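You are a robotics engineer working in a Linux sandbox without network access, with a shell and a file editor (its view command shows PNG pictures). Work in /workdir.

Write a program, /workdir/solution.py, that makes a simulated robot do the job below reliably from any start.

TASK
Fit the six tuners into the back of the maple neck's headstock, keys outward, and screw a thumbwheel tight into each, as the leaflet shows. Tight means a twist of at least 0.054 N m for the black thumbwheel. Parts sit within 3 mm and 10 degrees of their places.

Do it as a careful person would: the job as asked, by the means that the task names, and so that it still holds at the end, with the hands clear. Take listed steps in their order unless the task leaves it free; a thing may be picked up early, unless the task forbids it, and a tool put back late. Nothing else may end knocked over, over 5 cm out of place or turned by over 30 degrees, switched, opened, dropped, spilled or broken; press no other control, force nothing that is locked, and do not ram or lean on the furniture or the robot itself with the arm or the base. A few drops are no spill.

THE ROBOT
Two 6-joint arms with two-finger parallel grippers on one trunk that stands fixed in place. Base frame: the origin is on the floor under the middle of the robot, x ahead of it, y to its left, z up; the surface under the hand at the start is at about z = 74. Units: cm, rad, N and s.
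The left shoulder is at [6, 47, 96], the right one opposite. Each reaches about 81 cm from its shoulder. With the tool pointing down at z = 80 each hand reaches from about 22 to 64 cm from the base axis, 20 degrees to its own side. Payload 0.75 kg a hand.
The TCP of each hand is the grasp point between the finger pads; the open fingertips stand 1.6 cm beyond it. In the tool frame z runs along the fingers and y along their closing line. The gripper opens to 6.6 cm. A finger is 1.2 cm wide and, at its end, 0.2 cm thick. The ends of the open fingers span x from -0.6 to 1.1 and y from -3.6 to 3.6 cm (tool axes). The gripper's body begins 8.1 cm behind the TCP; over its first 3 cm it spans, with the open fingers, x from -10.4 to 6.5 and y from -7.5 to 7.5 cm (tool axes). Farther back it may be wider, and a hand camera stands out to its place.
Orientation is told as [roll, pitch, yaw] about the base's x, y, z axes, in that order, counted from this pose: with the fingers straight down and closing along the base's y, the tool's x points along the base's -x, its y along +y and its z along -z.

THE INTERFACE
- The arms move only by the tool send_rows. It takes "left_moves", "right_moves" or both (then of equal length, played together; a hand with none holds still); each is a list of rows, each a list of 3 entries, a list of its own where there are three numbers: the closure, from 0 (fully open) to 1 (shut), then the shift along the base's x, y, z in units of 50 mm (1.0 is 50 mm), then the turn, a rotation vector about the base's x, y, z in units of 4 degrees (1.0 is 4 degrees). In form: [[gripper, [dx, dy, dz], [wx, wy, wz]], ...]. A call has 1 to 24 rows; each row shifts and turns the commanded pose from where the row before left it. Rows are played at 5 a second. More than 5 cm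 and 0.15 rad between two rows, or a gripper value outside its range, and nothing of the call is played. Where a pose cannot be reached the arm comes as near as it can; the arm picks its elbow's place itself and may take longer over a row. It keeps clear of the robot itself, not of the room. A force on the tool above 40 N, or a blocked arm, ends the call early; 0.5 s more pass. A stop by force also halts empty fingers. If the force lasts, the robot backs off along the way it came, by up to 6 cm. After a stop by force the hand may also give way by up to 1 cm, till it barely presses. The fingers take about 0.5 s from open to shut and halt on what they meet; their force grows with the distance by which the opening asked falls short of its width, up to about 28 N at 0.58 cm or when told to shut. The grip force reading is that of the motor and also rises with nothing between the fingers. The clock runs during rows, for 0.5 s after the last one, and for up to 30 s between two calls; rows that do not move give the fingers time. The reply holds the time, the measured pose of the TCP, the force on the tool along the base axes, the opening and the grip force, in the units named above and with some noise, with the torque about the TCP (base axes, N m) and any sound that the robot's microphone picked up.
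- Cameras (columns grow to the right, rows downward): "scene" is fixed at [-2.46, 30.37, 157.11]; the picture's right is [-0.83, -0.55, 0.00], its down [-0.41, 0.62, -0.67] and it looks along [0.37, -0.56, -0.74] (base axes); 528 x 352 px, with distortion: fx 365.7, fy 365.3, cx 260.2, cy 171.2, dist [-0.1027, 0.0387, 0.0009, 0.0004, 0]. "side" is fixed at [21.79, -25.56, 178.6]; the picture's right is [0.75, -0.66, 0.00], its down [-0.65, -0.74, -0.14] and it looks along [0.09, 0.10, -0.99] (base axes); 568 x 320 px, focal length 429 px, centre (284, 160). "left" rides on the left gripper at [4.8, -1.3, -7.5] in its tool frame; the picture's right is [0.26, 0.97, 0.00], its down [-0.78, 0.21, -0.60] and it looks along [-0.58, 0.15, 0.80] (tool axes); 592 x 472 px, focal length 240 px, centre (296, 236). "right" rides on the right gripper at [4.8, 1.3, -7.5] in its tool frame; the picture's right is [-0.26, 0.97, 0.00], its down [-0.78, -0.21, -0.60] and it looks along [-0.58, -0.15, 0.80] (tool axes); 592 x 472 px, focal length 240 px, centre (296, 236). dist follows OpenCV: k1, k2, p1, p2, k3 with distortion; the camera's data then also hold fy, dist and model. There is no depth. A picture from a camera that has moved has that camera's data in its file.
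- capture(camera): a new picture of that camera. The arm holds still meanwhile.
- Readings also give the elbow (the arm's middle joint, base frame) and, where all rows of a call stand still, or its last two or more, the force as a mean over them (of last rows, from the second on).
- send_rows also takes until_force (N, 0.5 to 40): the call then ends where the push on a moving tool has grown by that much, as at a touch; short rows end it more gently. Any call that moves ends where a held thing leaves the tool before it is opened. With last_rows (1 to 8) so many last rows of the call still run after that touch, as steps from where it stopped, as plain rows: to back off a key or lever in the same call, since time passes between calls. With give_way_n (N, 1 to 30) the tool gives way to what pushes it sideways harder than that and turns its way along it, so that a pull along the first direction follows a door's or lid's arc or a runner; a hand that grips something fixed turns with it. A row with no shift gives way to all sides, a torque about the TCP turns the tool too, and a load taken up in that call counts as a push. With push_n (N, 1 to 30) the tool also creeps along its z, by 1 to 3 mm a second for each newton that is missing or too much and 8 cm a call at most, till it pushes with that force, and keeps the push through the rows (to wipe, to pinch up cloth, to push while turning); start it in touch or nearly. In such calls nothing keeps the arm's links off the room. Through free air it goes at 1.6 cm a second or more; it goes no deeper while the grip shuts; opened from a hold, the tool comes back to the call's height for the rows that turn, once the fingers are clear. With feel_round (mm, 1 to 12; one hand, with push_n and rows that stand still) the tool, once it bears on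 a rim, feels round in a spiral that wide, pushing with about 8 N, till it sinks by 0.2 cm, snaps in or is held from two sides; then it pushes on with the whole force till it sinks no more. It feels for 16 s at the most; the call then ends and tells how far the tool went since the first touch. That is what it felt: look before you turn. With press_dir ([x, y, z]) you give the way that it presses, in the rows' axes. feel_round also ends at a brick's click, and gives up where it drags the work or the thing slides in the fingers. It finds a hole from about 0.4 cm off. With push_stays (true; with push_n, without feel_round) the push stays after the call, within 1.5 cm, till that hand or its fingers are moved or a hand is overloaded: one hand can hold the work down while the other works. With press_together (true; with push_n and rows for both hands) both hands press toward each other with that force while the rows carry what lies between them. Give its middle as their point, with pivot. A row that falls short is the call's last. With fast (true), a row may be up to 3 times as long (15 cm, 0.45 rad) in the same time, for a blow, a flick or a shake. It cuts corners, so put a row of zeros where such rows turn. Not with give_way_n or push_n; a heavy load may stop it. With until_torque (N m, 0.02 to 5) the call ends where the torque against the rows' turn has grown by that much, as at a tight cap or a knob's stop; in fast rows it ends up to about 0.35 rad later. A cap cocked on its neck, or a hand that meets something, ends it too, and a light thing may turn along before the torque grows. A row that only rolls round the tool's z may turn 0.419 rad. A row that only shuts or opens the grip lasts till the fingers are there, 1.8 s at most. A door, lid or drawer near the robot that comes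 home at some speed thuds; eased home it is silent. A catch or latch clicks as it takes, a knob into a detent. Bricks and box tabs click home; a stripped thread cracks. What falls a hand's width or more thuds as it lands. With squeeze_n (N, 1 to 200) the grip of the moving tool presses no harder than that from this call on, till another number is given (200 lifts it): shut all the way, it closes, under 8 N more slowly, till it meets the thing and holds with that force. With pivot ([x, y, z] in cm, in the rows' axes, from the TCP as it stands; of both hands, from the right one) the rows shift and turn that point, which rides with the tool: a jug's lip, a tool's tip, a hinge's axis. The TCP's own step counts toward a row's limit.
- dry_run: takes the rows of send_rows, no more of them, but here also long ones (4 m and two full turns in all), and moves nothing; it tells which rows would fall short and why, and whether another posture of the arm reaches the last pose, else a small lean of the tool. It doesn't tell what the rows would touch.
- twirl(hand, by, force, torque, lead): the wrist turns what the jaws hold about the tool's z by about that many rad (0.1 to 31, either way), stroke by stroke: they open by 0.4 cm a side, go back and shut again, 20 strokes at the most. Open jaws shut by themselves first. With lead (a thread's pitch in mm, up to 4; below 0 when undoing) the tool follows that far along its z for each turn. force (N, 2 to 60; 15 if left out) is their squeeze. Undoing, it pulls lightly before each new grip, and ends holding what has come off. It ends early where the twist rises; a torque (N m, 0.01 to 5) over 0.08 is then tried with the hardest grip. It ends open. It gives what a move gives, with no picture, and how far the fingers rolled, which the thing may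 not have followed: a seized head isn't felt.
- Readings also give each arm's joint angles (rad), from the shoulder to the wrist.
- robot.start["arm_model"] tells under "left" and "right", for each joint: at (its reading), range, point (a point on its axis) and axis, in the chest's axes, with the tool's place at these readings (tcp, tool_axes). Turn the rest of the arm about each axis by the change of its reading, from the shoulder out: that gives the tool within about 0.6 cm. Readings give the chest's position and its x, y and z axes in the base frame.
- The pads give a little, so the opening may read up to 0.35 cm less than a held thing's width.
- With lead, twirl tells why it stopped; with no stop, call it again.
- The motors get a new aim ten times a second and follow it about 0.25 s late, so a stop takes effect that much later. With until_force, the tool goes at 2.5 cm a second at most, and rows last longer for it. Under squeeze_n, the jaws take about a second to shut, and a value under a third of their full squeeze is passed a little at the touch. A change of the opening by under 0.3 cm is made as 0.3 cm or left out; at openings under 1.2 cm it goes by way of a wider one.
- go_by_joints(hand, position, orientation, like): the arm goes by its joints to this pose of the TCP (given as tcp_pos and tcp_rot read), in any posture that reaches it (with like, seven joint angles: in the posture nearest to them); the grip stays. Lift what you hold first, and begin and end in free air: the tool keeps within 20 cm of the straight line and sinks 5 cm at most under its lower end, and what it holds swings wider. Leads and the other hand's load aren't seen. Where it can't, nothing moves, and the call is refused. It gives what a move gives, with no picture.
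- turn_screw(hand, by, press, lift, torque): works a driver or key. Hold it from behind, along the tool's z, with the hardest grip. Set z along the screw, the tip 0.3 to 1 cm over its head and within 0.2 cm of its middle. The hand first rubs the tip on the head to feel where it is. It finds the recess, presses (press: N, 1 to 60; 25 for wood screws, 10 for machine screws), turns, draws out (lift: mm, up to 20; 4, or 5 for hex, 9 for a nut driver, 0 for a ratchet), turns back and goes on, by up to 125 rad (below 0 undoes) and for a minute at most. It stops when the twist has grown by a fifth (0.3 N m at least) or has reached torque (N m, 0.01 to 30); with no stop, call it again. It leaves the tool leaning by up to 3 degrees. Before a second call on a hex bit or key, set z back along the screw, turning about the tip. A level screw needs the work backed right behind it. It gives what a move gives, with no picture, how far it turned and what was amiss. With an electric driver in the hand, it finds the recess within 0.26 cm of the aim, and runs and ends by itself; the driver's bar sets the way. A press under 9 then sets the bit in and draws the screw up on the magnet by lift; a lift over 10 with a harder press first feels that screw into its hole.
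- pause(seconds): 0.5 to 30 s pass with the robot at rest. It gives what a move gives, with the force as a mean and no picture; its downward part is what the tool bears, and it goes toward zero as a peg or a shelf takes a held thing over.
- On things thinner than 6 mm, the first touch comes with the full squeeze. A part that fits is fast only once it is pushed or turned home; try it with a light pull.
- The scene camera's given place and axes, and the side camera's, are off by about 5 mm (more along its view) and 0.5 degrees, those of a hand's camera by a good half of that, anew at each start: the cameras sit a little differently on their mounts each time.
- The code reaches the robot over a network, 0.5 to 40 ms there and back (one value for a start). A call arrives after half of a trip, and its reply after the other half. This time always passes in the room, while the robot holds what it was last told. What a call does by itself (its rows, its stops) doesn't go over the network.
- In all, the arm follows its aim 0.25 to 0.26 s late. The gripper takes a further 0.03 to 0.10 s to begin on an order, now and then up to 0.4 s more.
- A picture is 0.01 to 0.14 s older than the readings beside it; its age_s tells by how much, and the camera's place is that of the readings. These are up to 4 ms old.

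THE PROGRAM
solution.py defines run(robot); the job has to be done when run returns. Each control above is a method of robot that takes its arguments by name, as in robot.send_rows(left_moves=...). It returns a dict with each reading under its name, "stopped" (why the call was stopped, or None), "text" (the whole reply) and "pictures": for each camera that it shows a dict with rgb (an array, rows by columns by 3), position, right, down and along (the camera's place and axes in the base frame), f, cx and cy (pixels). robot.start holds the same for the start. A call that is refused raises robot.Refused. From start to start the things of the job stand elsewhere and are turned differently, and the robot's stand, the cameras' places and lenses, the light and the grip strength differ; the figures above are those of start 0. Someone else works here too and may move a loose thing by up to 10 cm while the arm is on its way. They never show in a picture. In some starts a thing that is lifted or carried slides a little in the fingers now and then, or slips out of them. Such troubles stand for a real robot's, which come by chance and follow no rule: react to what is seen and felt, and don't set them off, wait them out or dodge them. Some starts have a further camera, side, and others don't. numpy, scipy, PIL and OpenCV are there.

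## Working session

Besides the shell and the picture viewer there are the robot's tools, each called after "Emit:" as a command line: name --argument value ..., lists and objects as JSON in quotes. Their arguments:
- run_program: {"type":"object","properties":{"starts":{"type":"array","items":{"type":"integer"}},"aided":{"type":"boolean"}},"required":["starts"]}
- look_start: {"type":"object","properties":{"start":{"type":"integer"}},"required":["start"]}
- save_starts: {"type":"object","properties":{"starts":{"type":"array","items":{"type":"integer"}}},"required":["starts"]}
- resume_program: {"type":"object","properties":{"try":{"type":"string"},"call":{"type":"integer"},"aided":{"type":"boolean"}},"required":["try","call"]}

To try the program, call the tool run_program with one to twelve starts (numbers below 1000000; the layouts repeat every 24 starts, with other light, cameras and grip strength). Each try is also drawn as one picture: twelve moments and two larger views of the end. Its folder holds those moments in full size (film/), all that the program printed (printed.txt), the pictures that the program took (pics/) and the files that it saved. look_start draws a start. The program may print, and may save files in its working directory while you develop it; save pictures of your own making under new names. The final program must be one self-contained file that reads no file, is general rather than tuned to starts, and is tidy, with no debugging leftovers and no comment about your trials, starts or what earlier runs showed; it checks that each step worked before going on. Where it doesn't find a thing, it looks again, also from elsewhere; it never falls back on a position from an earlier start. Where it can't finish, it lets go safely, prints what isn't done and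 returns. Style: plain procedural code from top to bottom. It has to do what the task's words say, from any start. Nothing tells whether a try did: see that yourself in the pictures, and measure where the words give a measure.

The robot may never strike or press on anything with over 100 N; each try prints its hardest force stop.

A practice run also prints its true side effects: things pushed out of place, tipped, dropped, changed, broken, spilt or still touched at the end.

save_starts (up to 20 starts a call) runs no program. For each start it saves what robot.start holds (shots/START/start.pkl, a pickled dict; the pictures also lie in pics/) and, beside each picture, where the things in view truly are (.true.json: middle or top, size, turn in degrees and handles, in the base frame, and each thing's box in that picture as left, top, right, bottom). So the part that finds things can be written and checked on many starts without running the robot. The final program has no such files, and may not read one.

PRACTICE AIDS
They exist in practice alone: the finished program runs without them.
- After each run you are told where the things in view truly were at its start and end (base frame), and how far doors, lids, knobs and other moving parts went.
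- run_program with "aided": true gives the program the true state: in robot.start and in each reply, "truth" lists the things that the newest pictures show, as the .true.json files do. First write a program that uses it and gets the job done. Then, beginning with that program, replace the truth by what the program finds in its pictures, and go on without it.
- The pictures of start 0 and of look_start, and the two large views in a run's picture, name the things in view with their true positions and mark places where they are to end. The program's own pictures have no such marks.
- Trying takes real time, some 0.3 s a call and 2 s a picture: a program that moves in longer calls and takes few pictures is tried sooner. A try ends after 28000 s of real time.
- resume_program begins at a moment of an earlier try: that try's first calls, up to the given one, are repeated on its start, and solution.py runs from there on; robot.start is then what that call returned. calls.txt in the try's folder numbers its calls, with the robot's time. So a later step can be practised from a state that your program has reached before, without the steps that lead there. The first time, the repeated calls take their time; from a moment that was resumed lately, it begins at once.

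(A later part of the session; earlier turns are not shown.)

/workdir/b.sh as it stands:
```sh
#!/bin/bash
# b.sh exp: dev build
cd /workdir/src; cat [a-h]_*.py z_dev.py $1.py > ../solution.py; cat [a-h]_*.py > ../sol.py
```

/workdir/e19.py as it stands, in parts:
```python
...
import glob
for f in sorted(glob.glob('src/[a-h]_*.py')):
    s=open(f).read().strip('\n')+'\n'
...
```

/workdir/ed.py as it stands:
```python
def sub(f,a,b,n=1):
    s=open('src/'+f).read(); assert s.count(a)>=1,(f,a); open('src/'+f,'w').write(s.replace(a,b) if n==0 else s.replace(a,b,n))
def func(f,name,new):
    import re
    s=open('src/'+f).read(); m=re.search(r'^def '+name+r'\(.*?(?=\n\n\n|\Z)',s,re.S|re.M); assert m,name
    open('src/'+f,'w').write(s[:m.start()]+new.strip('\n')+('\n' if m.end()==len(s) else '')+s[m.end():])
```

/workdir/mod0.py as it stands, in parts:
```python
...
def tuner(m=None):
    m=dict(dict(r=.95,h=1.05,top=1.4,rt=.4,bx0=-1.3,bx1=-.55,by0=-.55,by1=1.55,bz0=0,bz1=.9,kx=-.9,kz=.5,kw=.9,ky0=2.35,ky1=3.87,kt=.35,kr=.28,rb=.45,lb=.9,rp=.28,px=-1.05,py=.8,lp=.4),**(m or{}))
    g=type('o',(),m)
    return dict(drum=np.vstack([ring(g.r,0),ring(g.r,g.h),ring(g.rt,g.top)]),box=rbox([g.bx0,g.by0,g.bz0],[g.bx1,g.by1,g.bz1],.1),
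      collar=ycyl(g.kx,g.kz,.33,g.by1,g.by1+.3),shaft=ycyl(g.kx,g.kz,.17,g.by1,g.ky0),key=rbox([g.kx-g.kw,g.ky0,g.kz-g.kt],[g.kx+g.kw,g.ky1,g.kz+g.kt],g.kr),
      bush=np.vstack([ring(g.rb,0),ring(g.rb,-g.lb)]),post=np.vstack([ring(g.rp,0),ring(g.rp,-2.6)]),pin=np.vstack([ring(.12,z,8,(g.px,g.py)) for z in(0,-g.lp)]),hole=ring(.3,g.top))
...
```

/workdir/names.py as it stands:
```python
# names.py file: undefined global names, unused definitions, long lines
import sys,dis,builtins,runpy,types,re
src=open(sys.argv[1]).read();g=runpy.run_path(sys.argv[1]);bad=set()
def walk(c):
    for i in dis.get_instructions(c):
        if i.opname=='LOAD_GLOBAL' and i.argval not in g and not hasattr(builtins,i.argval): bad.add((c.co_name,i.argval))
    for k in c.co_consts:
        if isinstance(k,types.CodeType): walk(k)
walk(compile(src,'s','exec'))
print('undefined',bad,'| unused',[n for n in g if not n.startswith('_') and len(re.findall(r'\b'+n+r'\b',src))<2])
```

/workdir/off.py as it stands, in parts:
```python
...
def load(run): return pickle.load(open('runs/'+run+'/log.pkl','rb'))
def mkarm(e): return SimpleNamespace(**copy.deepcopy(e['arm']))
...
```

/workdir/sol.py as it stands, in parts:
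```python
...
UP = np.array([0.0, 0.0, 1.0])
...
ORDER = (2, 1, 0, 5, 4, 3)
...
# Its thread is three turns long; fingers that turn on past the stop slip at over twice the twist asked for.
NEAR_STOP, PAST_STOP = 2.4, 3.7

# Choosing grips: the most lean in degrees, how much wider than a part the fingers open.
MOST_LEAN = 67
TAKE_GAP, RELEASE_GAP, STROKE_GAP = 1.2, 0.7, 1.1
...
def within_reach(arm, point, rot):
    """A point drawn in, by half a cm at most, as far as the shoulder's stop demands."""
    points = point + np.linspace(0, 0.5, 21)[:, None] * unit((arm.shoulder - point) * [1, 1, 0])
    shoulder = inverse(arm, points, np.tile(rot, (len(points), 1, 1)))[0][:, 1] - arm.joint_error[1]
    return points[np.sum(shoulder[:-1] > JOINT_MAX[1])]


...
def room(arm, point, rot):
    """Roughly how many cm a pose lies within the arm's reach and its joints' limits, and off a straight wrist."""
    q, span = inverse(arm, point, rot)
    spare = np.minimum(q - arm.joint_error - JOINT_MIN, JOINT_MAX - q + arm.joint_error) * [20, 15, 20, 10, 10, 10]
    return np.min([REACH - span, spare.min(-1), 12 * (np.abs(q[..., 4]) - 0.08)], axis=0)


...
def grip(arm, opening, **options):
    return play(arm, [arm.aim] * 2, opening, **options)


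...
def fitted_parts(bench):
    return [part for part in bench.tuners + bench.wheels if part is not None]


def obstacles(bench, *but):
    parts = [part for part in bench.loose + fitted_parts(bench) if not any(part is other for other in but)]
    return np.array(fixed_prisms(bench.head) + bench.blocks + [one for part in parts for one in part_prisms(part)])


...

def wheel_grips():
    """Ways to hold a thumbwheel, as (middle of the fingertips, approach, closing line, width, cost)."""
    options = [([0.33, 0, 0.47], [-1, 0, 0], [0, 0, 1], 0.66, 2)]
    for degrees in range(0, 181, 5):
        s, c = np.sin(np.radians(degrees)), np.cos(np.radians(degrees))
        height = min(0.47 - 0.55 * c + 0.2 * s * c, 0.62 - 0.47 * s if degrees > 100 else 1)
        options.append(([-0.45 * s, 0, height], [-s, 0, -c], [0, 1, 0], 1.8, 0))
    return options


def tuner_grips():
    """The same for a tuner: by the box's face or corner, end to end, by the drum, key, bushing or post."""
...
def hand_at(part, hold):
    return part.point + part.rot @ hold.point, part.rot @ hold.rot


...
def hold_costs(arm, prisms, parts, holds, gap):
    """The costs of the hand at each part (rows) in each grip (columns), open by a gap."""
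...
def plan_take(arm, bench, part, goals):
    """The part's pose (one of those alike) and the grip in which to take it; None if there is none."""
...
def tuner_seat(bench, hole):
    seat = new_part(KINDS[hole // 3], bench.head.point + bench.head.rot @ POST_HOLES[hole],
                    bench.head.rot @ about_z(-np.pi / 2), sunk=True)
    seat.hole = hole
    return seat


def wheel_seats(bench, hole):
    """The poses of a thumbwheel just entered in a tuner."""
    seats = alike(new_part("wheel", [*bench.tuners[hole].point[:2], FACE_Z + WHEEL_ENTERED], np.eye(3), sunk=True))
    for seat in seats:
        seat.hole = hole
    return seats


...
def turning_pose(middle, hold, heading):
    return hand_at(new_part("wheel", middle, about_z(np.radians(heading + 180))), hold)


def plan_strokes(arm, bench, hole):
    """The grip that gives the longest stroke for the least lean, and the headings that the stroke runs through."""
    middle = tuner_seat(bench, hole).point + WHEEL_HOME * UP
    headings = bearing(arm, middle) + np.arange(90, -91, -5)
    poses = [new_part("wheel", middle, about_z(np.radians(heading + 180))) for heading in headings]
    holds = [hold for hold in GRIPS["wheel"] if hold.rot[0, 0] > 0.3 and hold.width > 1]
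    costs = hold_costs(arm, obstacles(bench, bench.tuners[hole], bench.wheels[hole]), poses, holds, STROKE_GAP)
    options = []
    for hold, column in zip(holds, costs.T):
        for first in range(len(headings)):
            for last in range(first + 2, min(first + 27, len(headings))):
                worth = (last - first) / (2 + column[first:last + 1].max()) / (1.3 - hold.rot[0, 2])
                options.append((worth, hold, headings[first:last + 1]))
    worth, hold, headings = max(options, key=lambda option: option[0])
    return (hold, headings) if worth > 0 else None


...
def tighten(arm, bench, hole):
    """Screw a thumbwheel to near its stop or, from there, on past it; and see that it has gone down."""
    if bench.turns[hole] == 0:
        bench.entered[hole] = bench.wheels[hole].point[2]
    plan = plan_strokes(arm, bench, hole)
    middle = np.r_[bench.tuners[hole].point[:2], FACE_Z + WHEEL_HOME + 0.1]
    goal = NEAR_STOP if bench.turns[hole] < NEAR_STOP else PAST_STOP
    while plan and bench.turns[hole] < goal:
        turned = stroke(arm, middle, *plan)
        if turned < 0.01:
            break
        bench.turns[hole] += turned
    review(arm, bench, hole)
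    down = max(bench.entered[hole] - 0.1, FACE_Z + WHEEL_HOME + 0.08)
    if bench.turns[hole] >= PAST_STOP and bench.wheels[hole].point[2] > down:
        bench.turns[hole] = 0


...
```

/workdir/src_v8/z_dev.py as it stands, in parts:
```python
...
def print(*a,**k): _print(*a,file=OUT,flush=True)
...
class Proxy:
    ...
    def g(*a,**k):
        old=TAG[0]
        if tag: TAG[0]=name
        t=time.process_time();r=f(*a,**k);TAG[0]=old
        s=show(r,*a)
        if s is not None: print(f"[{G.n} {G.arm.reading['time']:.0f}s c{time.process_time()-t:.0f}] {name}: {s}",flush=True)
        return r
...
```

```bash
cd /workdir && grep -ln "def plan_strokes" src/*.py && cat > e31.py <<'E'
from ed import sub
import glob
f=[g[4:] for g in glob.glob('src/[a-h]_*.py') if 'def plan_strokes' in open(g).read()][0]
sub(f,'''    costs = hold_costs(arm, obstacles(bench, bench.tuners[hole], bench.wheels[hole]), poses, holds, STROKE_GAP)
''','''    # At the end of its reach the arm needs a shallower grip.
    holds += [SimpleNamespace(point=hold.point + [0.25, 0, 0], rot=hold.rot, width=hold.width, cost=3)
              for hold in holds]
    costs = hold_costs(arm, obstacles(bench, bench.tuners[hole], bench.wheels[hole]), poses, holds, STROKE_GAP)
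''')
sub(f,'''(2 + column[first:last + 1].max())''','''(2 + hold.cost + column[first:last + 1].max())''')
sub(f,'''        bench.turns[hole] += turned
''','''        bench.turns[hole] += turned - STROKE_PLAY
''')
sub('a_'+[g[6:] for g in glob.glob('src/a_*.py')][0],'''NEAR_STOP, PAST_STOP = 2.4, 3.7
''','''NEAR_STOP, PAST_STOP = 2.4, 3.7
# The share of a turn that each stroke loses to the give of the pads and the tuner.
STROKE_PLAY = 0.004
''')
E
python3 e31.py && ./b.sh x3 && python3 names.py sol.py && cat > t105.py <<'E'
from off import *
for run in sys.argv[1:]:
    L=load(run);M=[e for e in L if e['kind']=='mark'];e=[m for m in M if all(m['bench'].tuners)][0];A=mkarm(e)
    for dy in (0,.3,.6,.9,1.2):
        B=copy.deepcopy(e['bench']);sh=M[0]['bench'].head.point+[0,dy,0]-B.head.point
        for t in [B.head]+fitted_parts(B): t.point=t.point+sh
        s=''
        for h in ORDER:
            p=plan_strokes(A,B,h)
            s+=' | '+(f"l{np.degrees(np.arccos(-p[0].rot[2,2])):.0f}{'s' if p[0].cost else ' '} {p[1][0]-p[1][-1]:.0f}" if p else 'NONE')
            if p and h==2:
                mid=tuner_seat(B,h).point+1.5*UP;pt,r=turning_pose(mid,p[0],p[1][0]);s+=f" in{np.linalg.norm(within_reach(A,pt,r)-pt):.2f}"
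        print(run,dy,s)
E
python3 t105.py 051_start218 047_start199 049_start201
```

```text
src/h_work.py
undefined set() | unused ['run']
051_start218 0  | l60s 20 in0.00 | l55  40 | l50  50 | l50  50 | l45  65 | l45  80
051_start218 0.3  | l60s 20 in0.15 | l55  40 | l50  50 | l55  60 | l50  70 | l45  80
051_start218 0.6  | l60s 20 in0.32 | l55  40 | l50  50 | l50  50 | l50  70 | l45  80
051_start218 0.9  | l60s 10 in0.22 | l55  40 | l50  50 | l55  50 | l50  65 | l45  80
051_start218 1.2  | l60s 10 in0.42 | l55  30 | l50  50 | l55  50 | l50  65 | l45  80
047_start199 0  | l55s 20 in0.00 | l55  50 | l50  60 | l50  60 | l45  65 | l40  80
047_start199 0.3  | l60s 25 in0.00 | l55  50 | l50  60 | l50  60 | l45  65 | l40  80
047_start199 0.6  | l60  15 in0.00 | l55  40 | l50  50 | l50  50 | l45  65 | l40  80
047_start199 0.9  | l60s 20 in0.00 | l55  40 | l50  50 | l55  60 | l45  65 | l45  80
047_start199 1.2  | l60s 20 in0.10 | l55  40 | l50  50 | l55  60 | l45  65 | l45  80
049_start201 0  | l45  80 in0.00 | l40  85 | l35  100 | l40  95 | l30  115 | l20  130
049_start201 0.3  | l45  70 in0.00 | l40  85 | l35  100 | l40  95 | l30  105 | l20  130
049_start201 0.6  | l45  70 in0.00 | l40  85 | l35  100 | l40  100 | l30  105 | l20  120
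049_start201 0.9  | l45  65 in0.00 | l40  85 | l35  100 | l40  90 | l30  105 | l20  120
049_start201 1.2  | l45  65 in0.00 | l40  75 | l35  90 | l40  90 | l30  105 | l20  120
```

```bash
cd /workdir && cat > t106.py <<'E'
from off import *
import glob
for run in ['040_start146','045_start170','047_start194','051_start218','047_start199','033_start103']:
    L=load(run);out={}
    for e in L:
        if e['kind']=='go' and e['tag'] not in('stroke',) and e['arm']['q'][1]>1.205:
            A=mkarm(e);out.setdefault(e['tag'],[]).append((e['n'],round(A.q[1],3),round(A.aim[1],3)))
    print(run,{k:(len(v),max(v,key=lambda x:x[2])) for k,v in out.items()})
E
python3 t106.py
```

```text
040_start146 {'carry': (1, (399, np.float64(1.211), np.float64(1.177))), 'insert': (17, (403, np.float64(1.224), np.float64(1.212))), 'next_step': (1, (585, np.float64(1.217), np.float64(1.181))), 'let_go': (1, (592, np.float64(1.227), np.float64(1.195)))}
045_start170 {'press_down': (1, (75, np.float64(1.209), np.float64(1.165))), 'let_go': (2, (377, np.float64(1.222), np.float64(1.191))), 'insert': (1, (375, np.float64(1.222), np.float64(1.195)))}
047_start194 {'find_headstock': (3, (15, np.float64(1.21), np.float64(1.188))), 'press_down': (2, (73, np.float64(1.209), np.float64(1.167))), 'let_go': (3, (659, np.float64(1.223), np.float64(1.191))), 'insert': (22, (505, np.float64(1.225), np.float64(1.23))), 'carry': (3, (566, np.float64(1.226), np.float64(1.191))), 'next_step': (2, (574, np.float64(1.21), np.float64(1.179))), 'review': (3, (1659, np.float64(1.207), np.float64(1.182)))}
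051_start218 {'find_headstock': (2, (11, np.float64(1.221), np.float64(1.177))), 'press_down': (1, (77, np.float64(1.215), np.float64(1.166))), 'let_go': (3, (355, np.float64(1.219), np.float64(1.188))), 'insert': (15, (654, np.float64(1.212), np.float64(1.215))), 'next_step': (1, (964, np.float64(1.213), np.float64(1.175)))}
047_start199 {'review': (3, (194, np.float64(1.219), np.float64(1.182)))}
033_start103 {'find_headstock': (1, (17, np.float64(1.223), np.float64(1.181))), 'review': (1, (189, np.float64(1.214), np.float64(1.18)))}
```

```bash
cd /workdir && for r in 040_start146 047_start194; do echo $r; awk '/MARK 111111/{f=1} f' runs/$r/out.txt | awk '/plan_strokes/{exit} {print}' | grep -v "check_hold" | cut -c1-175 | head -24; done
```

```text
040_start146
[359 693s c7] next_step: MARK 111111 turns[0 0 0 0 0 0]
[365 707s c1] inspect: w[ 54.87 -40.    74.83] y-1 t2 s0.92 |true[-0.07  0.03 -0.03] y-78 t0 n=6
[374 721s c0] take: True w1.8 h79 l58 s-1 open1.76 w[ 54.99 -40.11  76.14] y-100 t3 s0.00 |true[-0.08  0.03  0.06] y-77 t2
[378 728s c0] carry: w[ 53.11 -39.89  74.66] y-165 t49 s0.00 h14 l4 s-0
[383 735s c0] lay_down: w[ 53.16 -39.88  74.68] y-165 t49 s1.00 |true[-0.25  0.1   0.02] y-139 t47
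[383 735s c3] next_step: MARK 111111 turns[0 0 0 0 0 0]
[389 746s c1] inspect: w[ 53.04 -39.86  74.64] y-155 t43 s0.88 |true[-0.13  0.08  0.06] y-139 t47 n=6
[397 760s c0] take: True w1.8 h25 l17 s-0 open1.79 w[ 53.11 -39.97  76.11] y-155 t42 s0.00 |true[-0.1   0.09  0.09] y-143 t47
[400 766s c0] carry: w*[67.6  -0.86 80.3 ] y-140 t0 s0.00 hole2 h40 l57 s0
[403 769s c0] insert: False off[-0.01  0.01  0.3 ] w[67.58 -0.85 80.6 ] y-140 t0 s0.00 |true[-0.08 -0.02  0.1 ] y-132 t7
[413 791s c0] carry: w[ 53.11 -39.89  74.66] y-164 t44 s0.00 h92 l0 s0
[420 800s c0] lay_down: w[ 53.56 -39.87  74.59] y-164 t43 s1.00 |true[-0.05 -0.01  0.11] y-153 t47
[420 800s c3] next_step: MARK 111111 turns[0 0 0 0 0 0]
[426 811s c1] inspect: w[ 53.56 -39.89  74.7 ] y-170 t43 s0.89 |true[-0.05  0.01  0.  ] y-153 t47 n=6
[437 827s c0] take: True w1.8 h12 l17 s1 open1.79 w[ 53.54 -39.99  76.05] y-170 t43 s0.00 |true[-0.04  0.02 -0.05] y-152 t47
[440 832s c0] carry: w*[67.48 -0.81 80.3 ] y-140 t0 s0.00 hole2 h40 l58 s1
[448 841s c0] insert: False off[0.21 0.08 0.25] w[67.7  -0.73 80.55] y-140 t1 s0.00 |true[-0.19 -0.05  0.15] y-128 t14
[453 849s c0] carry: w[ 53.11 -39.89  74.66] y-164 t48 s0.00 h32 l2 s1
[458 856s c0] lay_down: w[ 53.28 -39.86  74.7 ] y-164 t48 s1.00 |true[0.13 0.08 0.2 ] y-77 t90
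[458 856s c3] next_step: MARK 111111 turns[0 0 0 0 0 0]
[464 868s c1] inspect: w[ 53.43 -39.76  75.01] y10 t95 s0.87 |true[-0.03 -0.02 -0.11] y-77 t90 n=6
[478 887s c0] take: True w1.8 h-79 l10 s-10 open1.76 w[ 53.42 -39.64  76.55] y71 t96 s0.00 |true[-0.11 -0.03 -0.05] y-77 t90
[481 892s c0] carry: w[ 47.33 -39.84  74.93] y-120 t90 s0.00 h56 l5 s-0
[486 899s c0] lay_down: w[ 47.42 -39.91  74.92] y-125 t90 s1.00 |true[ 0.19  0.03 -0.02] y-30 t90
047_start194
[363 718s c6] next_step: MARK 111111 turns[0 0 0 0 0 0]
[369 733s c1] inspect: w[ 39.85 -37.2   74.81] y-1 t1 s0.87 |true[-0.12  0.04 -0.01] y108 t0 n=6
[377 750s c0] take: True w1.8 h-82 l59 s-1 open1.77 w[ 40.09 -36.97  76.15] y99 t1 s0.00 |true[-0.06  0.11  0.05] y108 t1
[381 758s c0] carry: w[ 46.95 -39.76  74.66] y-165 t48 s0.00 h13 l7 s-0
[386 765s c0] lay_down: w[ 47.16 -39.81  74.66] y-165 t48 s1.00 |true[-0.13  0.05  0.04] y-149 t47
[386 765s c3] next_step: MARK 111111 turns[0 0 0 0 0 0]
[392 777s c0] inspect: None n=5
[428 818s c7] survey: [[51.4, -0.7, 77.2], [48.7, -27.0, 75.6]]
     w[ 54.85 -39.9   74.82] y-2 t1 s0.87 |true[-0.21  0.04 -0.02] y-78 t0
     w[ 56.28 -28.    74.8 ] y-1 t0 s0.87 |true[-0.15  0.04 -0.  ] y-82 t0
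     w[ 54.9  -20.22  74.8 ] y-0 t1 s0.85 |true[-0.07  0.06  0.  ] y-138 t0
     w[ 42.11 -11.36  74.78] y-0 t2 s0.84 |true[-0.08  0.    0.02] y92 t0
     w[ 57.56 -12.76  74.72] y-0 t1 s0.78 |true[-0.03 -0.    0.08] y64 t0
     w[ 47.16 -39.81  74.69] y-166 t48 s0.68 |true[-0.13  0.05  0.01] y-149 t47
[428 818s c9] next_step: MARK 111111 turns[0 0 0 0 0 0]
[434 836s c2] inspect: w[ 42.04 -11.36  74.77] y2 t2 s0.88 |true[-0.01 -0.    0.03] y92 t0 n=6
[447 855s c0] take: True w1.8 h-28 l59 s1 open1.77 w[ 41.95 -11.27  76.  ] y152 t2 s0.00 |true[-0.02  0.11  0.1 ] y94 t2
[451 863s c0] carry: w[ 45.51 -14.36  74.66] y-135 t52 s0.00 h48 l3 s0
[456 870s c0] lay_down: w[ 45.6  -14.31  74.68] y-135 t51 s1.00 |true[0.04 0.15 0.02] y157 t48
[456 870s c5] next_step: MARK 111111 turns[0 0 0 0 0 0]
[462 882s c1] inspect: w[ 45.63 -14.25  74.64] y-128 t44 s0.83 |true[-0.    0.09  0.06] y157 t48 n=6
[474 899s c0] take: True w1.8 h55 l16 s1 open1.77 w[ 45.59 -14.19  76.12] y-127 t44 s0.00 |true[-0.06  0.03 -0.02] y158 t48
[477 904s c0] carry: w*[67.28 -0.73 80.3 ] y-150 t0 s0.00 hole2 h30 l61 s-0
[485 914s c0] insert: False off[ 0.03 -0.02  0.32] w[67.31 -0.75 80.62] y-150 t0 s0.00 |true[ 0.02 -0.01  0.08] y143 t8
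```

```bash
cd /workdir && cat > e32.py <<'E'
from ed import sub
import glob
sub('h_work.py','''    # At the end of its reach the arm needs a shallower grip.
    holds += [SimpleNamespace(point=hold.point + [0.25, 0, 0], rot=hold.rot, width=hold.width, cost=3)
              for hold in holds]
''','')
f=[g[4:] for g in glob.glob('src/[a-h]_*.py') if 'def wheel_grips' in open(g).read()][0]
sub(f,'''        options.append(([-0.45 * s, 0, height], [-s, 0, -c], [0, 1, 0], 1.8, 0))
''','''        options.append(([-0.45 * s, 0, height], [-s, 0, -c], [0, 1, 0], 1.8, 0))
        # At the end of its reach the arm needs a shallower grip.
        if 55 <= degrees <= 65:
            options.append(([0.25 - 0.45 * s, 0, height], [-s, 0, -c], [0, 1, 0], 1.8, 0.7))
''')
E
python3 e32.py && ./b.sh x3 && python3 names.py sol.py && python3 t105.py 051_start218 047_start199 049_start201 | grep -v " 0.3 \| 0.9 " && cat > t107.py <<'E'
from off import *
for run in sys.argv[1:]:
    L=load(run);M=[e for e in L if e['kind']=='mark'];e=[m for m in M if all(m['bench'].tuners)][0];A=mkarm(e);B=e['bench']
    for h in (2,1,0):
        s=''
        for p in B.loose:
            pl=plan_take(A,B,p,wheel_seats(B,h))
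            if pl:
                pt,r=hand_at(pl[2],pl[1]);s+=f" | c{pl[3]:.1f}{'s' if pl[1].cost==.7 else ''} "+(f"l{np.degrees(np.arccos(-r[2,2])):.0f} h{np.degrees(np.arctan2(r[1,2],r[0,2])):.0f} sp{room(A,pt,r):.2f}" if pl[2].sunk else 'stop')
            else: s+=' | none'
        print(run,h,s)
E
python3 t107.py 051_start218 047_start194 047_start199 049_start201
```

```text
undefined set() | unused ['run']
051_start218 0  | l60s 20 in0.00 | l55  40 | l50  50 | l50  50 | l45  65 | l45  80
051_start218 0.6  | l60s 20 in0.32 | l55  40 | l50  50 | l50  50 | l50  70 | l45  80
051_start218 1.2  | l60s 10 in0.42 | l55s 40 | l50  50 | l55  50 | l50  65 | l45  80
047_start199 0  | l55s 20 in0.00 | l55  50 | l50  60 | l50  60 | l45  65 | l40  80
047_start199 0.6  | l60s 20 in0.00 | l55  40 | l50  50 | l50  50 | l45  65 | l40  80
047_start199 1.2  | l60s 20 in0.10 | l55  40 | l50  50 | l55  60 | l45  65 | l45  80
049_start201 0  | l45  80 in0.00 | l40  85 | l35  100 | l40  95 | l30  115 | l20  130
049_start201 0.6  | l45  70 in0.00 | l40  85 | l35  100 | l40  100 | l30  105 | l20  120
049_start201 1.2  | l45  65 in0.00 | l40  75 | l35  90 | l40  90 | l30  105 | l20  120
051_start218 2  | c10.9s l60 h30 sp0.33 | c10.8s l60 h30 sp0.33 | c11.3s l60 h30 sp0.33 | c10.6s l60 h30 sp0.33 | c13.2 stop | c13.2 stop
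051_start218 1  | c5.6 l50 h30 sp1.28 | c6.0 l55 h30 sp1.83 | c6.2 l50 h30 sp1.28 | c5.6 l55 h30 sp1.83 | c7.2 l50 h30 sp1.28 | c6.2 l50 h30 sp1.28
051_start218 0  | c4.1 l45 h30 sp2.60 | c4.5 l45 h30 sp2.60 | c4.0 l45 h30 sp2.60 | c4.1 l45 h30 sp2.60 | c4.9 l45 h30 sp2.60 | c4.3 l45 h30 sp2.60
047_start194 2  | c12.0s l60 h30 sp0.35 | c10.2s l60 h30 sp0.35 | c13.1 stop | c13.0 stop | c10.6s l60 h30 sp0.35 | c10.3 l60 h30 sp0.10
047_start194 1  | c6.1 l50 h40 sp1.30 | c5.6 l50 h40 sp1.30 | c7.5 l50 h40 sp1.30 | c6.0 l50 h40 sp1.30 | c5.4 l50 h40 sp1.30 | c5.4 l50 h40 sp1.30
047_start194 0  | c4.6 l45 h30 sp2.47 | c4.4 l45 h30 sp2.47 | c5.4 l45 h30 sp2.47 | c4.3 l45 h30 sp2.47 | c4.1 l45 h30 sp2.47 | c4.2 l45 h30 sp2.47
047_start199 2  | c8.2s l55 h40 sp0.37 | c8.2s l55 h40 sp0.37 | c11.6 stop | c8.8s l55 h40 sp0.37 | c8.4s l55 h40 sp0.37 | c8.7s l55 h40 sp0.37
047_start199 1  | c5.1 l50 h30 sp1.63 | c5.3 l50 h30 sp1.63 | c5.7 l50 h30 sp1.63 | c5.3 l50 h30 sp1.63 | c5.3 l50 h30 sp1.63 | c5.3 l50 h30 sp1.63
047_start199 0  | c3.9 l45 h30 sp2.80 | c4.1 l45 h30 sp2.80 | c4.0 l45 h30 sp2.80 | c3.9 l45 h30 sp2.80 | c4.1 l45 h30 sp2.80 | c4.0 l45 h30 sp2.80
049_start201 2  | c3.9 l35 h40 sp3.21 | c3.3 l35 h40 sp3.21 | c3.5 l35 h40 sp3.21 | c3.3 l35 h40 sp3.21 | c3.5 l35 h40 sp3.21 | c3.5 l35 h40 sp3.21
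049_start201 1  | c3.4 l30 h50 sp3.81 | c2.8 l30 h50 sp3.81 | c2.9 l30 h50 sp3.81 | c2.7 l30 h50 sp3.81 | c2.9 l30 h50 sp3.81 | c3.0 l30 h50 sp3.81
049_start201 0  | c2.9 l20 h40 sp3.01 | c2.3 l25 h40 sp4.77 | c2.4 l20 h40 sp3.01 | c2.2 l25 h40 sp4.77 | c2.4 l25 h40 sp4.77 | c2.5 l25 h40 sp4.77
```

Emit:
run_program --starts '[242,266,290,314,247,271]' --aided true

```text
start 242: the program ran to its end; ended at 4094 s after 2215 calls; force stops 1, the hardest at 40 N; side effects: none; picture: runs/053_start242/film.png
truly, at the start (base frame, cm): treble side tuner middle [37.0, -1.8, 75.3], turned 96.0 degrees; treble side tuner middle [54.9, 0.3, 76.6], turned -80.0 degrees; treble side tuner middle [55.9, -5.1, 76.6], turned -80.0 degrees; bass side tuner middle [46.7, 4.5, 76.6], turned -80.0 degrees; bass side tuner middle [47.7, -1.0, 76.6], turned -80.0 degrees; bass side tuner middle [47.1, -15.3, 75.3], turned 164.0 degrees; black thumbwheel middle [41.7, -11.6, 74.8], turned 92.0 degrees; black thumbwheel middle [54.3, -40.1, 74.8], turned -78.0 degrees; black thumbwheel middle [54.5, -20.4, 74.8], turned -138.0 degrees; black thumbwheel middle [57.2, -13.0, 74.8], turned 64.0 degrees; black thumbwheel middle [39.4, -37.4, 74.8], turned 108.0 degrees; black thumbwheel middle [55.8, -28.2, 74.8], turned -82.0 degrees; tuner block middle [51.3, -0.5, 75.6], turned -80.0 degrees; red tape gun middle [55.7, 19.4, 76.9], turned 2.0 degrees; thumbwheel block middle [48.3, -27.0, 74.8], turned -90.0 degrees; brown carton right bottom flap middle [44.8, 39.0, 74.4], turned to -0.0 degrees (shut 90.0, open 0.0)
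truly, at the end (base frame, cm): treble side tuner middle [68.5, -7.7, 78.0], turned -93.0 degrees; treble side tuner middle [68.5, -3.7, 78.0], turned -93.0 degrees; treble side tuner middle [68.5, 0.4, 78.0], turned -94.0 degrees; bass side tuner middle [60.2, -3.5, 78.0], turned -94.0 degrees; bass side tuner middle [60.2, 0.5, 78.0], turned -93.0 degrees; bass side tuner middle [60.2, -7.5, 78.0], turned -94.0 degrees; black thumbwheel middle [67.0, -4.0, 80.0], turned 159.0 degrees; black thumbwheel middle [61.6, -8.0, 80.0], turned 17.0 degrees; black thumbwheel middle [61.6, -4.0, 80.0], turned -127.0 degrees; black thumbwheel middle [67.0, -8.0, 80.0], turned 30.0 degrees; black thumbwheel middle [67.0, 0.0, 80.0], turned -144.0 degrees; black thumbwheel middle [61.7, 0.0, 80.0], turned -146.0 degrees; thumbwheel block middle [48.3, -27.0, 74.8], turned -90.0 degrees; maple guitar neck middle [64.3, -28.3, 77.6], turned -90.0 degrees; brown carton right bottom flap middle [44.8, 39.0, 74.4], turned to -0.0 degrees (shut 90.0, open 0.0); brown carton back bottom flap middle [44.4, 42.5, 75.1], turned to 0.0 degrees (shut 90.0, open 0.0)
truly, parts that move: brown carton right bottom flap turns from 90 (shut) to 0 (open) degrees: -0 at the start, -0 to -0 on the way, -0 at the end; brown carton back bottom flap turns from 90 (shut) to 0 (open) degrees: 0 at the start, 0 to 0 on the way, 0 at the end; brown carton right wall turns from 90 (shut) to 0 (open) degrees: 2 at the start, 2 to 2 on the way, 2 at the end
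END MARK 333333 turns[3.8 3.7 3.7 3.9 3.7 3.8] 4094.1

start 266: the program ran to its end; ended at 3939 s after 2169 calls; force stops 1, the hardest at 40 N; side effects: none; picture: runs/053_start266/film.png
truly, at the start (base frame, cm): treble side tuner middle [37.0, -1.8, 75.3], turned 97.0 degrees; treble side tuner middle [54.9, 0.3, 76.6], turned -80.0 degrees; treble side tuner middle [55.9, -5.1, 76.6], turned -80.0 degrees; bass side tuner middle [46.7, 4.5, 76.6], turned -80.0 degrees; bass side tuner middle [47.7, -0.9, 76.6], turned -80.0 degrees; bass side tuner middle [47.1, -15.2, 75.3], turned 164.0 degrees; black thumbwheel middle [41.7, -11.6, 74.8], turned 92.0 degrees; black thumbwheel middle [54.4, -40.1, 74.8], turned -78.0 degrees; black thumbwheel middle [54.5, -20.4, 74.8], turned -138.0 degrees; black thumbwheel middle [57.2, -13.0, 74.8], turned 64.0 degrees; black thumbwheel middle [39.4, -37.4, 74.8], turned 108.0 degrees; black thumbwheel middle [55.8, -28.2, 74.8], turned -82.0 degrees; tuner block middle [51.3, -0.5, 75.6], turned -80.0 degrees; red tape gun middle [55.6, 19.4, 76.9], turned 2.0 degrees; thumbwheel block middle [48.3, -27.0, 74.8], turned -90.0 degrees; brown carton right bottom flap middle [44.8, 39.0, 74.4], turned to -0.0 degrees (shut 90.0, open 0.0)
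truly, at the end (base frame, cm): treble side tuner middle [68.4, -7.5, 78.0], turned -93.0 degrees; treble side tuner middle [68.4, -3.5, 78.0], turned -93.0 degrees; treble side tuner middle [68.4, 0.5, 78.0], turned -94.0 degrees; bass side tuner middle [60.1, 0.6, 78.0], turned -93.0 degrees; bass side tuner middle [60.1, -3.4, 78.0], turned -94.0 degrees; bass side tuner middle [60.1, -7.4, 78.0], turned -94.0 degrees; black thumbwheel middle [67.0, -7.9, 80.0], turned 149.0 degrees; black thumbwheel middle [66.9, -3.9, 80.0], turned -116.0 degrees; black thumbwheel middle [61.6, -7.9, 80.0], turned -112.0 degrees; black thumbwheel middle [61.5, 0.1, 80.0], turned 86.0 degrees; black thumbwheel middle [66.9, 0.1, 80.0], turned 15.0 degrees; black thumbwheel middle [61.5, -3.9, 80.0], turned -155.0 degrees; thumbwheel block middle [48.3, -27.0, 74.8], turned -90.0 degrees; maple guitar neck middle [64.3, -28.2, 77.6], turned -90.0 degrees; brown carton right bottom flap middle [44.8, 39.0, 74.4], turned to -0.0 degrees (shut 90.0, open 0.0); brown carton back bottom flap middle [44.4, 42.5, 75.1], turned to 0.0 degrees (shut 90.0, open 0.0)
truly, parts that move: brown carton right bottom flap turns from 90 (shut) to 0 (open) degrees: -0 at the start, -0 to -0 on the way, -0 at the end; brown carton back bottom flap turns from 90 (shut) to 0 (open) degrees: 0 at the start, 0 to 0 on the way, 0 at the end
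END MARK 333333 turns[3.8 3.7 3.7 3.9 3.7 3.8] 3939.2

start 290: the program ran to its end; ended at 1124 s after 619 calls; force stops 2, the hardest at 40 N; side effects: none; picture: runs/053_start290/film.png
truly, at the start (base frame, cm): treble side tuner middle [37.0, -1.8, 75.3], turned 97.0 degrees; treble side tuner middle [54.9, 0.3, 76.6], turned -80.0 degrees; treble side tuner middle [55.9, -5.1, 76.6], turned -80.0 degrees; bass side tuner middle [46.7, 4.5, 76.6], turned -80.0 degrees; bass side tuner middle [47.7, -0.9, 76.6], turned -80.0 degrees; bass side tuner middle [47.1, -15.2, 75.3], turned 164.0 degrees; black thumbwheel middle [41.7, -11.6, 74.8], turned 92.0 degrees; black thumbwheel middle [54.4, -40.1, 74.8], turned -78.0 degrees; black thumbwheel middle [54.5, -20.4, 74.8], turned -138.0 degrees; black thumbwheel middle [57.2, -13.0, 74.8], turned 64.0 degrees; black thumbwheel middle [39.4, -37.4, 74.8], turned 108.0 degrees; black thumbwheel middle [55.8, -28.2, 74.8], turned -82.0 degrees; tuner block middle [51.3, -0.5, 75.6], turned -80.0 degrees; red tape gun middle [55.6, 19.4, 76.9], turned 2.0 degrees; thumbwheel block middle [48.3, -27.0, 74.8], turned -90.0 degrees; brown carton right bottom flap middle [44.8, 39.0, 74.4], turned to -0.0 degrees (shut 90.0, open 0.0)
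truly, at the end (base frame, cm): treble side tuner middle [68.7, -8.8, 78.4], turned -100.0 degrees; treble side tuner middle [68.6, -4.6, 78.0], turned -90.0 degrees; treble side tuner middle [68.7, -0.8, 78.3], turned -100.0 degrees; bass side tuner middle [60.2, -4.5, 78.0], turned -90.0 degrees; bass side tuner middle [60.3, -0.6, 78.0], turned -89.0 degrees; bass side tuner middle [60.3, -8.6, 78.0], turned -89.0 degrees; black thumbwheel middle [45.1, -14.7, 74.7], turned 158.0 degrees; black thumbwheel middle [54.4, -40.1, 74.8], turned -78.0 degrees; black thumbwheel middle [54.5, -20.4, 74.8], turned -138.0 degrees; black thumbwheel middle [57.2, -13.0, 74.8], turned 64.0 degrees; black thumbwheel middle [46.6, -40.1, 74.7], turned -11.0 degrees; black thumbwheel middle [55.8, -28.2, 74.8], turned -82.0 degrees; thumbwheel block middle [48.3, -27.0, 74.8], turned -90.0 degrees; maple guitar neck middle [64.3, -29.3, 77.6], turned -90.0 degrees; brown carton right bottom flap middle [44.8, 39.0, 74.4], turned to -0.0 degrees (shut 90.0, open 0.0); brown carton back bottom flap middle [44.4, 42.5, 75.1], turned to 0.0 degrees (shut 90.0, open 0.0)
truly, parts that move: brown carton right bottom flap turns from 90 (shut) to 0 (open) degrees: -0 at the start, -0 to -0 on the way, -0 at the end; brown carton back bottom flap turns from 90 (shut) to 0 (open) degrees: 0 at the start, 0 to 0 on the way, 0 at the end
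END MARK 111111 turns[0 0 0 0 0 0] 1123.6

start 314: the program ran to its end; ended at 4123 s after 2316 calls; force stops 3, the hardest at 40 N; side effects: none; picture: runs/053_start314/film.png
truly, at the start (base frame, cm): treble side tuner middle [37.0, -1.8, 75.3], turned 96.0 degrees; treble side tuner middle [54.9, 0.3, 76.6], turned -80.0 degrees; treble side tuner middle [55.9, -5.1, 76.6], turned -80.0 degrees; bass side tuner middle [46.7, 4.5, 76.6], turned -80.0 degrees; bass side tuner middle [47.7, -1.0, 76.6], turned -80.0 degrees; bass side tuner middle [47.1, -15.3, 75.3], turned 164.0 degrees; black thumbwheel middle [41.7, -11.6, 74.8], turned 92.0 degrees; black thumbwheel middle [54.3, -40.1, 74.8], turned -78.0 degrees; black thumbwheel middle [54.5, -20.4, 74.8], turned -138.0 degrees; black thumbwheel middle [57.2, -13.0, 74.8], turned 64.0 degrees; black thumbwheel middle [39.4, -37.4, 74.8], turned 108.0 degrees; black thumbwheel middle [55.8, -28.2, 74.8], turned -82.0 degrees; thumbwheel block middle [48.3, -27.0, 74.8], turned -90.0 degrees; tuner block middle [51.3, -0.5, 75.6], turned -80.0 degrees; maple guitar neck middle [64.3, -29.2, 77.6], turned -90.0 degrees; red tape gun middle [55.7, 19.4, 76.9], turned 2.0 degrees
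truly, at the end (base frame, cm): treble side tuner middle [68.5, -7.9, 78.0], turned -94.0 degrees; treble side tuner middle [68.5, -3.9, 78.0], turned -93.0 degrees; treble side tuner middle [68.5, 0.1, 78.0], turned -94.0 degrees; bass side tuner middle [60.2, -3.7, 78.0], turned -94.0 degrees; bass side tuner middle [60.2, 0.3, 78.0], turned -94.0 degrees; bass side tuner middle [60.1, -7.7, 78.0], turned -94.0 degrees; black thumbwheel middle [67.0, -4.2, 80.0], turned 160.0 degrees; black thumbwheel middle [67.0, -8.2, 80.0], turned 22.0 degrees; black thumbwheel middle [61.6, -8.3, 80.0], turned -115.0 degrees; black thumbwheel middle [61.6, -0.3, 80.0], turned 88.0 degrees; black thumbwheel middle [67.0, -0.2, 80.0], turned -143.0 degrees; black thumbwheel middle [61.6, -4.3, 80.0], turned -149.0 degrees; thumbwheel block middle [48.3, -27.0, 74.8], turned -90.0 degrees; maple guitar neck middle [64.3, -28.5, 77.6], turned -90.0 degrees; brown carton right bottom flap middle [44.8, 39.0, 74.4], turned to -0.0 degrees (shut 90.0, open 0.0); brown carton back bottom flap middle [44.4, 42.5, 75.1], turned to 0.0 degrees (shut 90.0, open 0.0)
truly, parts that move: brown carton right bottom flap turns from 90 (shut) to 0 (open) degrees: -0 at the start, -0 to -0 on the way, -0 at the end; brown carton back bottom flap turns from 90 (shut) to 0 (open) degrees: 0 at the start, 0 to 0 on the way, 0 at the end
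END MARK 333333 turns[3.8 3.8 3.8 3.9 3.7 3.8] 4122.8

start 247: the program ran to its end; ended at 3765 s after 1986 calls; force stops 0; side effects: none; picture: runs/053_start247/film.png
truly, at the start (base frame, cm): treble side tuner middle [52.3, -0.4, 76.6], turned -85.0 degrees; treble side tuner middle [52.8, -5.9, 76.6], turned -85.0 degrees; treble side tuner middle [53.2, -11.4, 76.6], turned -85.0 degrees; bass side tuner middle [47.0, 7.6, 75.3], turned -51.0 degrees; bass side tuner middle [45.5, -6.5, 76.6], turned -85.0 degrees; bass side tuner middle [45.9, -12.0, 76.6], turned -85.0 degrees; black thumbwheel middle [39.1, -24.0, 74.8], turned 156.0 degrees; black thumbwheel middle [39.1, -7.2, 74.8], turned 77.0 degrees; black thumbwheel middle [49.9, -39.1, 74.8], turned -148.0 degrees; black thumbwheel middle [57.1, -25.5, 74.8], turned 150.0 degrees; black thumbwheel middle [51.6, -33.9, 75.5], turned 13.0 degrees; black thumbwheel middle [55.9, -18.6, 74.8], turned 17.0 degrees; thumbwheel block middle [48.3, -27.0, 74.8], turned -90.0 degrees; tuner block middle [49.1, -6.4, 75.6], turned -85.0 degrees; maple guitar neck middle [64.3, -29.2, 77.6], turned -90.0 degrees; red tape gun middle [55.7, 19.4, 76.9], turned 2.0 degrees
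truly, at the end (base frame, cm): treble side tuner middle [68.4, -3.8, 78.0], turned -93.0 degrees; treble side tuner middle [68.4, -7.8, 78.0], turned -93.0 degrees; treble side tuner middle [68.4, 0.2, 78.0], turned -94.0 degrees; bass side tuner middle [60.1, -7.6, 78.0], turned -94.0 degrees; bass side tuner middle [60.1, -3.6, 78.0], turned -93.0 degrees; bass side tuner middle [60.1, 0.4, 78.0], turned -94.0 degrees; black thumbwheel middle [66.9, -0.1, 80.0], turned -105.0 degrees; black thumbwheel middle [66.9, -4.1, 80.0], turned 124.0 degrees; black thumbwheel middle [61.5, -4.2, 80.0], turned -50.0 degrees; black thumbwheel middle [66.9, -8.1, 80.0], turned -153.0 degrees; black thumbwheel middle [61.5, -0.2, 80.0], turned 92.0 degrees; black thumbwheel middle [61.5, -8.1, 80.0], turned -33.0 degrees; thumbwheel block middle [48.1, -27.0, 74.8], turned -91.0 degrees; maple guitar neck middle [64.3, -28.4, 77.6], turned -90.0 degrees; brown carton back bottom flap middle [44.4, 42.5, 75.1], turned to 0.0 degrees (shut 90.0, open 0.0); tuner block middle [49.1, -6.5, 75.6], turned -85.0 degrees
truly, parts that move: brown carton back bottom flap turns from 90 (shut) to 0 (open) degrees: 0 at the start, 0 to 0 on the way, 0 at the end; brown carton right bottom flap turns from 90 (shut) to 0 (open) degrees: -0 at the start, -0 to -0 on the way, -0 at the end; brown carton back wall turns from 90 (shut) to 0 (open) degrees: 178 at the start, 178 to 178 on the way, 178 at the end; brown carton right wall turns from 90 (shut) to 0 (open) degrees: 2 at the start, 2 to 2 on the way, 2 at the end
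END MARK 333333 turns[3.8 3.8 3.7 3.7 3.7 3.8] 3764.8

start 271: the program ran to its end; ended at 3744 s after 2028 calls; force stops 4, the hardest at 40 N; side effects: none; picture: runs/053_start271/film.png
truly, at the start (base frame, cm): treble side tuner middle [52.3, -0.4, 76.6], turned -85.0 degrees; treble side tuner middle [52.8, -5.9, 76.6], turned -85.0 degrees; treble side tuner middle [53.2, -11.4, 76.6], turned -85.0 degrees; bass side tuner middle [47.0, 7.6, 75.3], turned -51.0 degrees; bass side tuner middle [45.5, -6.5, 76.6], turned -85.0 degrees; bass side tuner middle [45.9, -12.0, 76.6], turned -85.0 degrees; black thumbwheel middle [39.1, -23.9, 74.8], turned 156.0 degrees; black thumbwheel middle [39.1, -7.2, 74.8], turned 77.0 degrees; black thumbwheel middle [49.9, -39.1, 74.8], turned -148.0 degrees; black thumbwheel middle [57.1, -25.5, 74.8], turned 150.0 degrees; black thumbwheel middle [51.6, -33.9, 75.5], turned 13.0 degrees; black thumbwheel middle [55.9, -18.6, 74.8], turned 17.0 degrees; tuner block middle [49.1, -6.4, 75.6], turned -85.0 degrees; thumbwheel block middle [48.3, -27.0, 74.8], turned -90.0 degrees; red tape gun middle [55.6, 19.4, 76.9], turned 2.0 degrees; maple guitar neck middle [64.3, -29.2, 77.6], turned -90.0 degrees
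truly, at the end (base frame, cm): treble side tuner middle [68.5, -3.7, 78.0], turned -93.0 degrees; treble side tuner middle [68.5, -7.7, 78.0], turned -93.0 degrees; treble side tuner middle [68.6, 0.3, 78.0], turned -94.0 degrees; bass side tuner middle [60.2, -7.6, 78.0], turned -94.0 degrees; bass side tuner middle [60.2, 0.4, 78.0], turned -94.0 degrees; bass side tuner middle [60.2, -3.6, 78.0], turned -94.0 degrees; black thumbwheel middle [67.0, -0.1, 80.0], turned -104.0 degrees; black thumbwheel middle [67.1, -4.1, 80.0], turned 132.0 degrees; black thumbwheel middle [61.7, -4.1, 80.0], turned -43.0 degrees; black thumbwheel middle [67.0, -8.1, 80.0], turned -155.0 degrees; black thumbwheel middle [61.7, -0.1, 80.0], turned 99.0 degrees; black thumbwheel middle [61.6, -8.1, 80.0], turned -34.0 degrees; thumbwheel block middle [48.2, -26.9, 74.8], turned -90.0 degrees; maple guitar neck middle [64.3, -28.4, 77.6], turned -90.0 degrees; brown carton right bottom flap middle [44.8, 39.0, 74.4], turned to -0.0 degrees (shut 90.0, open 0.0); brown carton back bottom flap middle [44.4, 42.5, 75.1], turned to 0.0 degrees (shut 90.0, open 0.0)
truly, parts that move: brown carton right bottom flap turns from 90 (shut) to 0 (open) degrees: -0 at the start, -0 to -0 on the way, -0 at the end; brown carton back bottom flap turns from 90 (shut) to 0 (open) degrees: 0 at the start, 0 to 0 on the way, 0 at the end
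END MARK 333333 turns[3.7 3.8 3.7 3.7 3.7 3.8] 3743.9
```

```bash
cd /workdir && cp -r src src_v9 && ls && wc -l src/*.py | tail -40 && ls runs | tail -12
```

```text
an.sh
b.sh
carres.pkl
carries.pkl
dk.pkl
e1.py
e10.py
e11.py
e12.py
e13.py
e14.py
e15.py
e16.py
e17.py
e18.py
e19.py
e2.py
e20.py
e21.py
e22.py
e23.py
e24.py
e25.py
e26.py
e27.py
e28.py
e29.py
e3.py
e30.py
e31.py
e32.py
e4.py
e5.py
e6.py
e7.py
e8.py
e9.py
ed.py
g_031.pkl
g_045.pkl
holds.pkl
hovers.pkl
lg.sh
lib0.py
lib1.py
lib1_old.py
list.py
mk.py
mod0.py
mont.py
names.py
o1.txt
o2.txt
off.py
out.txt
p1.py
p10.py
p11.py
p12.py
p2.py
p3.py
p4.py
pics
rev.pkl
rs.py
runs
sh.py
sheet.py
shots
sight.pkl
sm.sh
sol.py
solution.py
src
src_v1
src_v2
src_v3
src_v4
src_v5
src_v6
src_v7
src_v8
src_v9
st_031.pkl
st_045.pkl
st_049.pkl
start0
steps.pkl
strokes.pkl
t1.py
t10.py
t100.py
t101.py
t102.py
t103.py
t104.py
t105.py
t106.py
t107.py
t11.py
t2.py
t20.py
t21.py
t22.py
t23.py
t24.py
t25.py
t26.py
t27.py
t28.py
t29.py
t3.py
t30.py
t31.py
t32.py
t33.py
t34.py
t4.py
t40.py
t41.py
t42.py
t43.py
t44.py
t45.py
t46.py
t47.py
t48.py
t49.py
t5.py
t50.py
t51.py
t52.py
t53.py
t54.py
t55.py
t56.py
t57.py
t58.py
t6.py
t60.py
t61.py
t62.py
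t63.py
t64.py
t65.py
t66.py
t67.py
t68.py
t69.py
t7.py
t70.py
t71.py
t72.py
t73.py
t74.py
t75.py
t76.py
t77.py
t78.py
t79.py
t8.py
t80.py
t81.py
t82.py
t83.py
t84.py
t85.py
t86.py
t87.py
t9.py
t90.py
t91.py
t92.py
t93.py
t94.py
t95.py
t96.py
t97.py
t98.py
v
vis0.py
    81 src/a_head.py
   298 src/b_arm.py
   222 src/c_cam.py
   102 src/d_parts.py
   288 src/e_find.py
   228 src/f_plan.py
   141 src/g_look.py
   420 src/h_work.py
    27 src/x1.py
    10 src/x10.py
     7 src/x11.py
    13 src/x12.py
     8 src/x13.py
    46 src/x14.py
     8 src/x15.py
     8 src/x16.py
    11 src/x2.py
     9 src/x3.py
    23 src/x4.py
    11 src/x5.py
     6 src/x6.py
    14 src/x7.py
    21 src/x8.py
    30 src/x9.py
    99 src/z_dev.py
  2131 total
050_start221
050_start222
050_start223
050_start224
051_start218
052_start218
053_start242
053_start247
053_start266
053_start271
053_start290
053_start314
```

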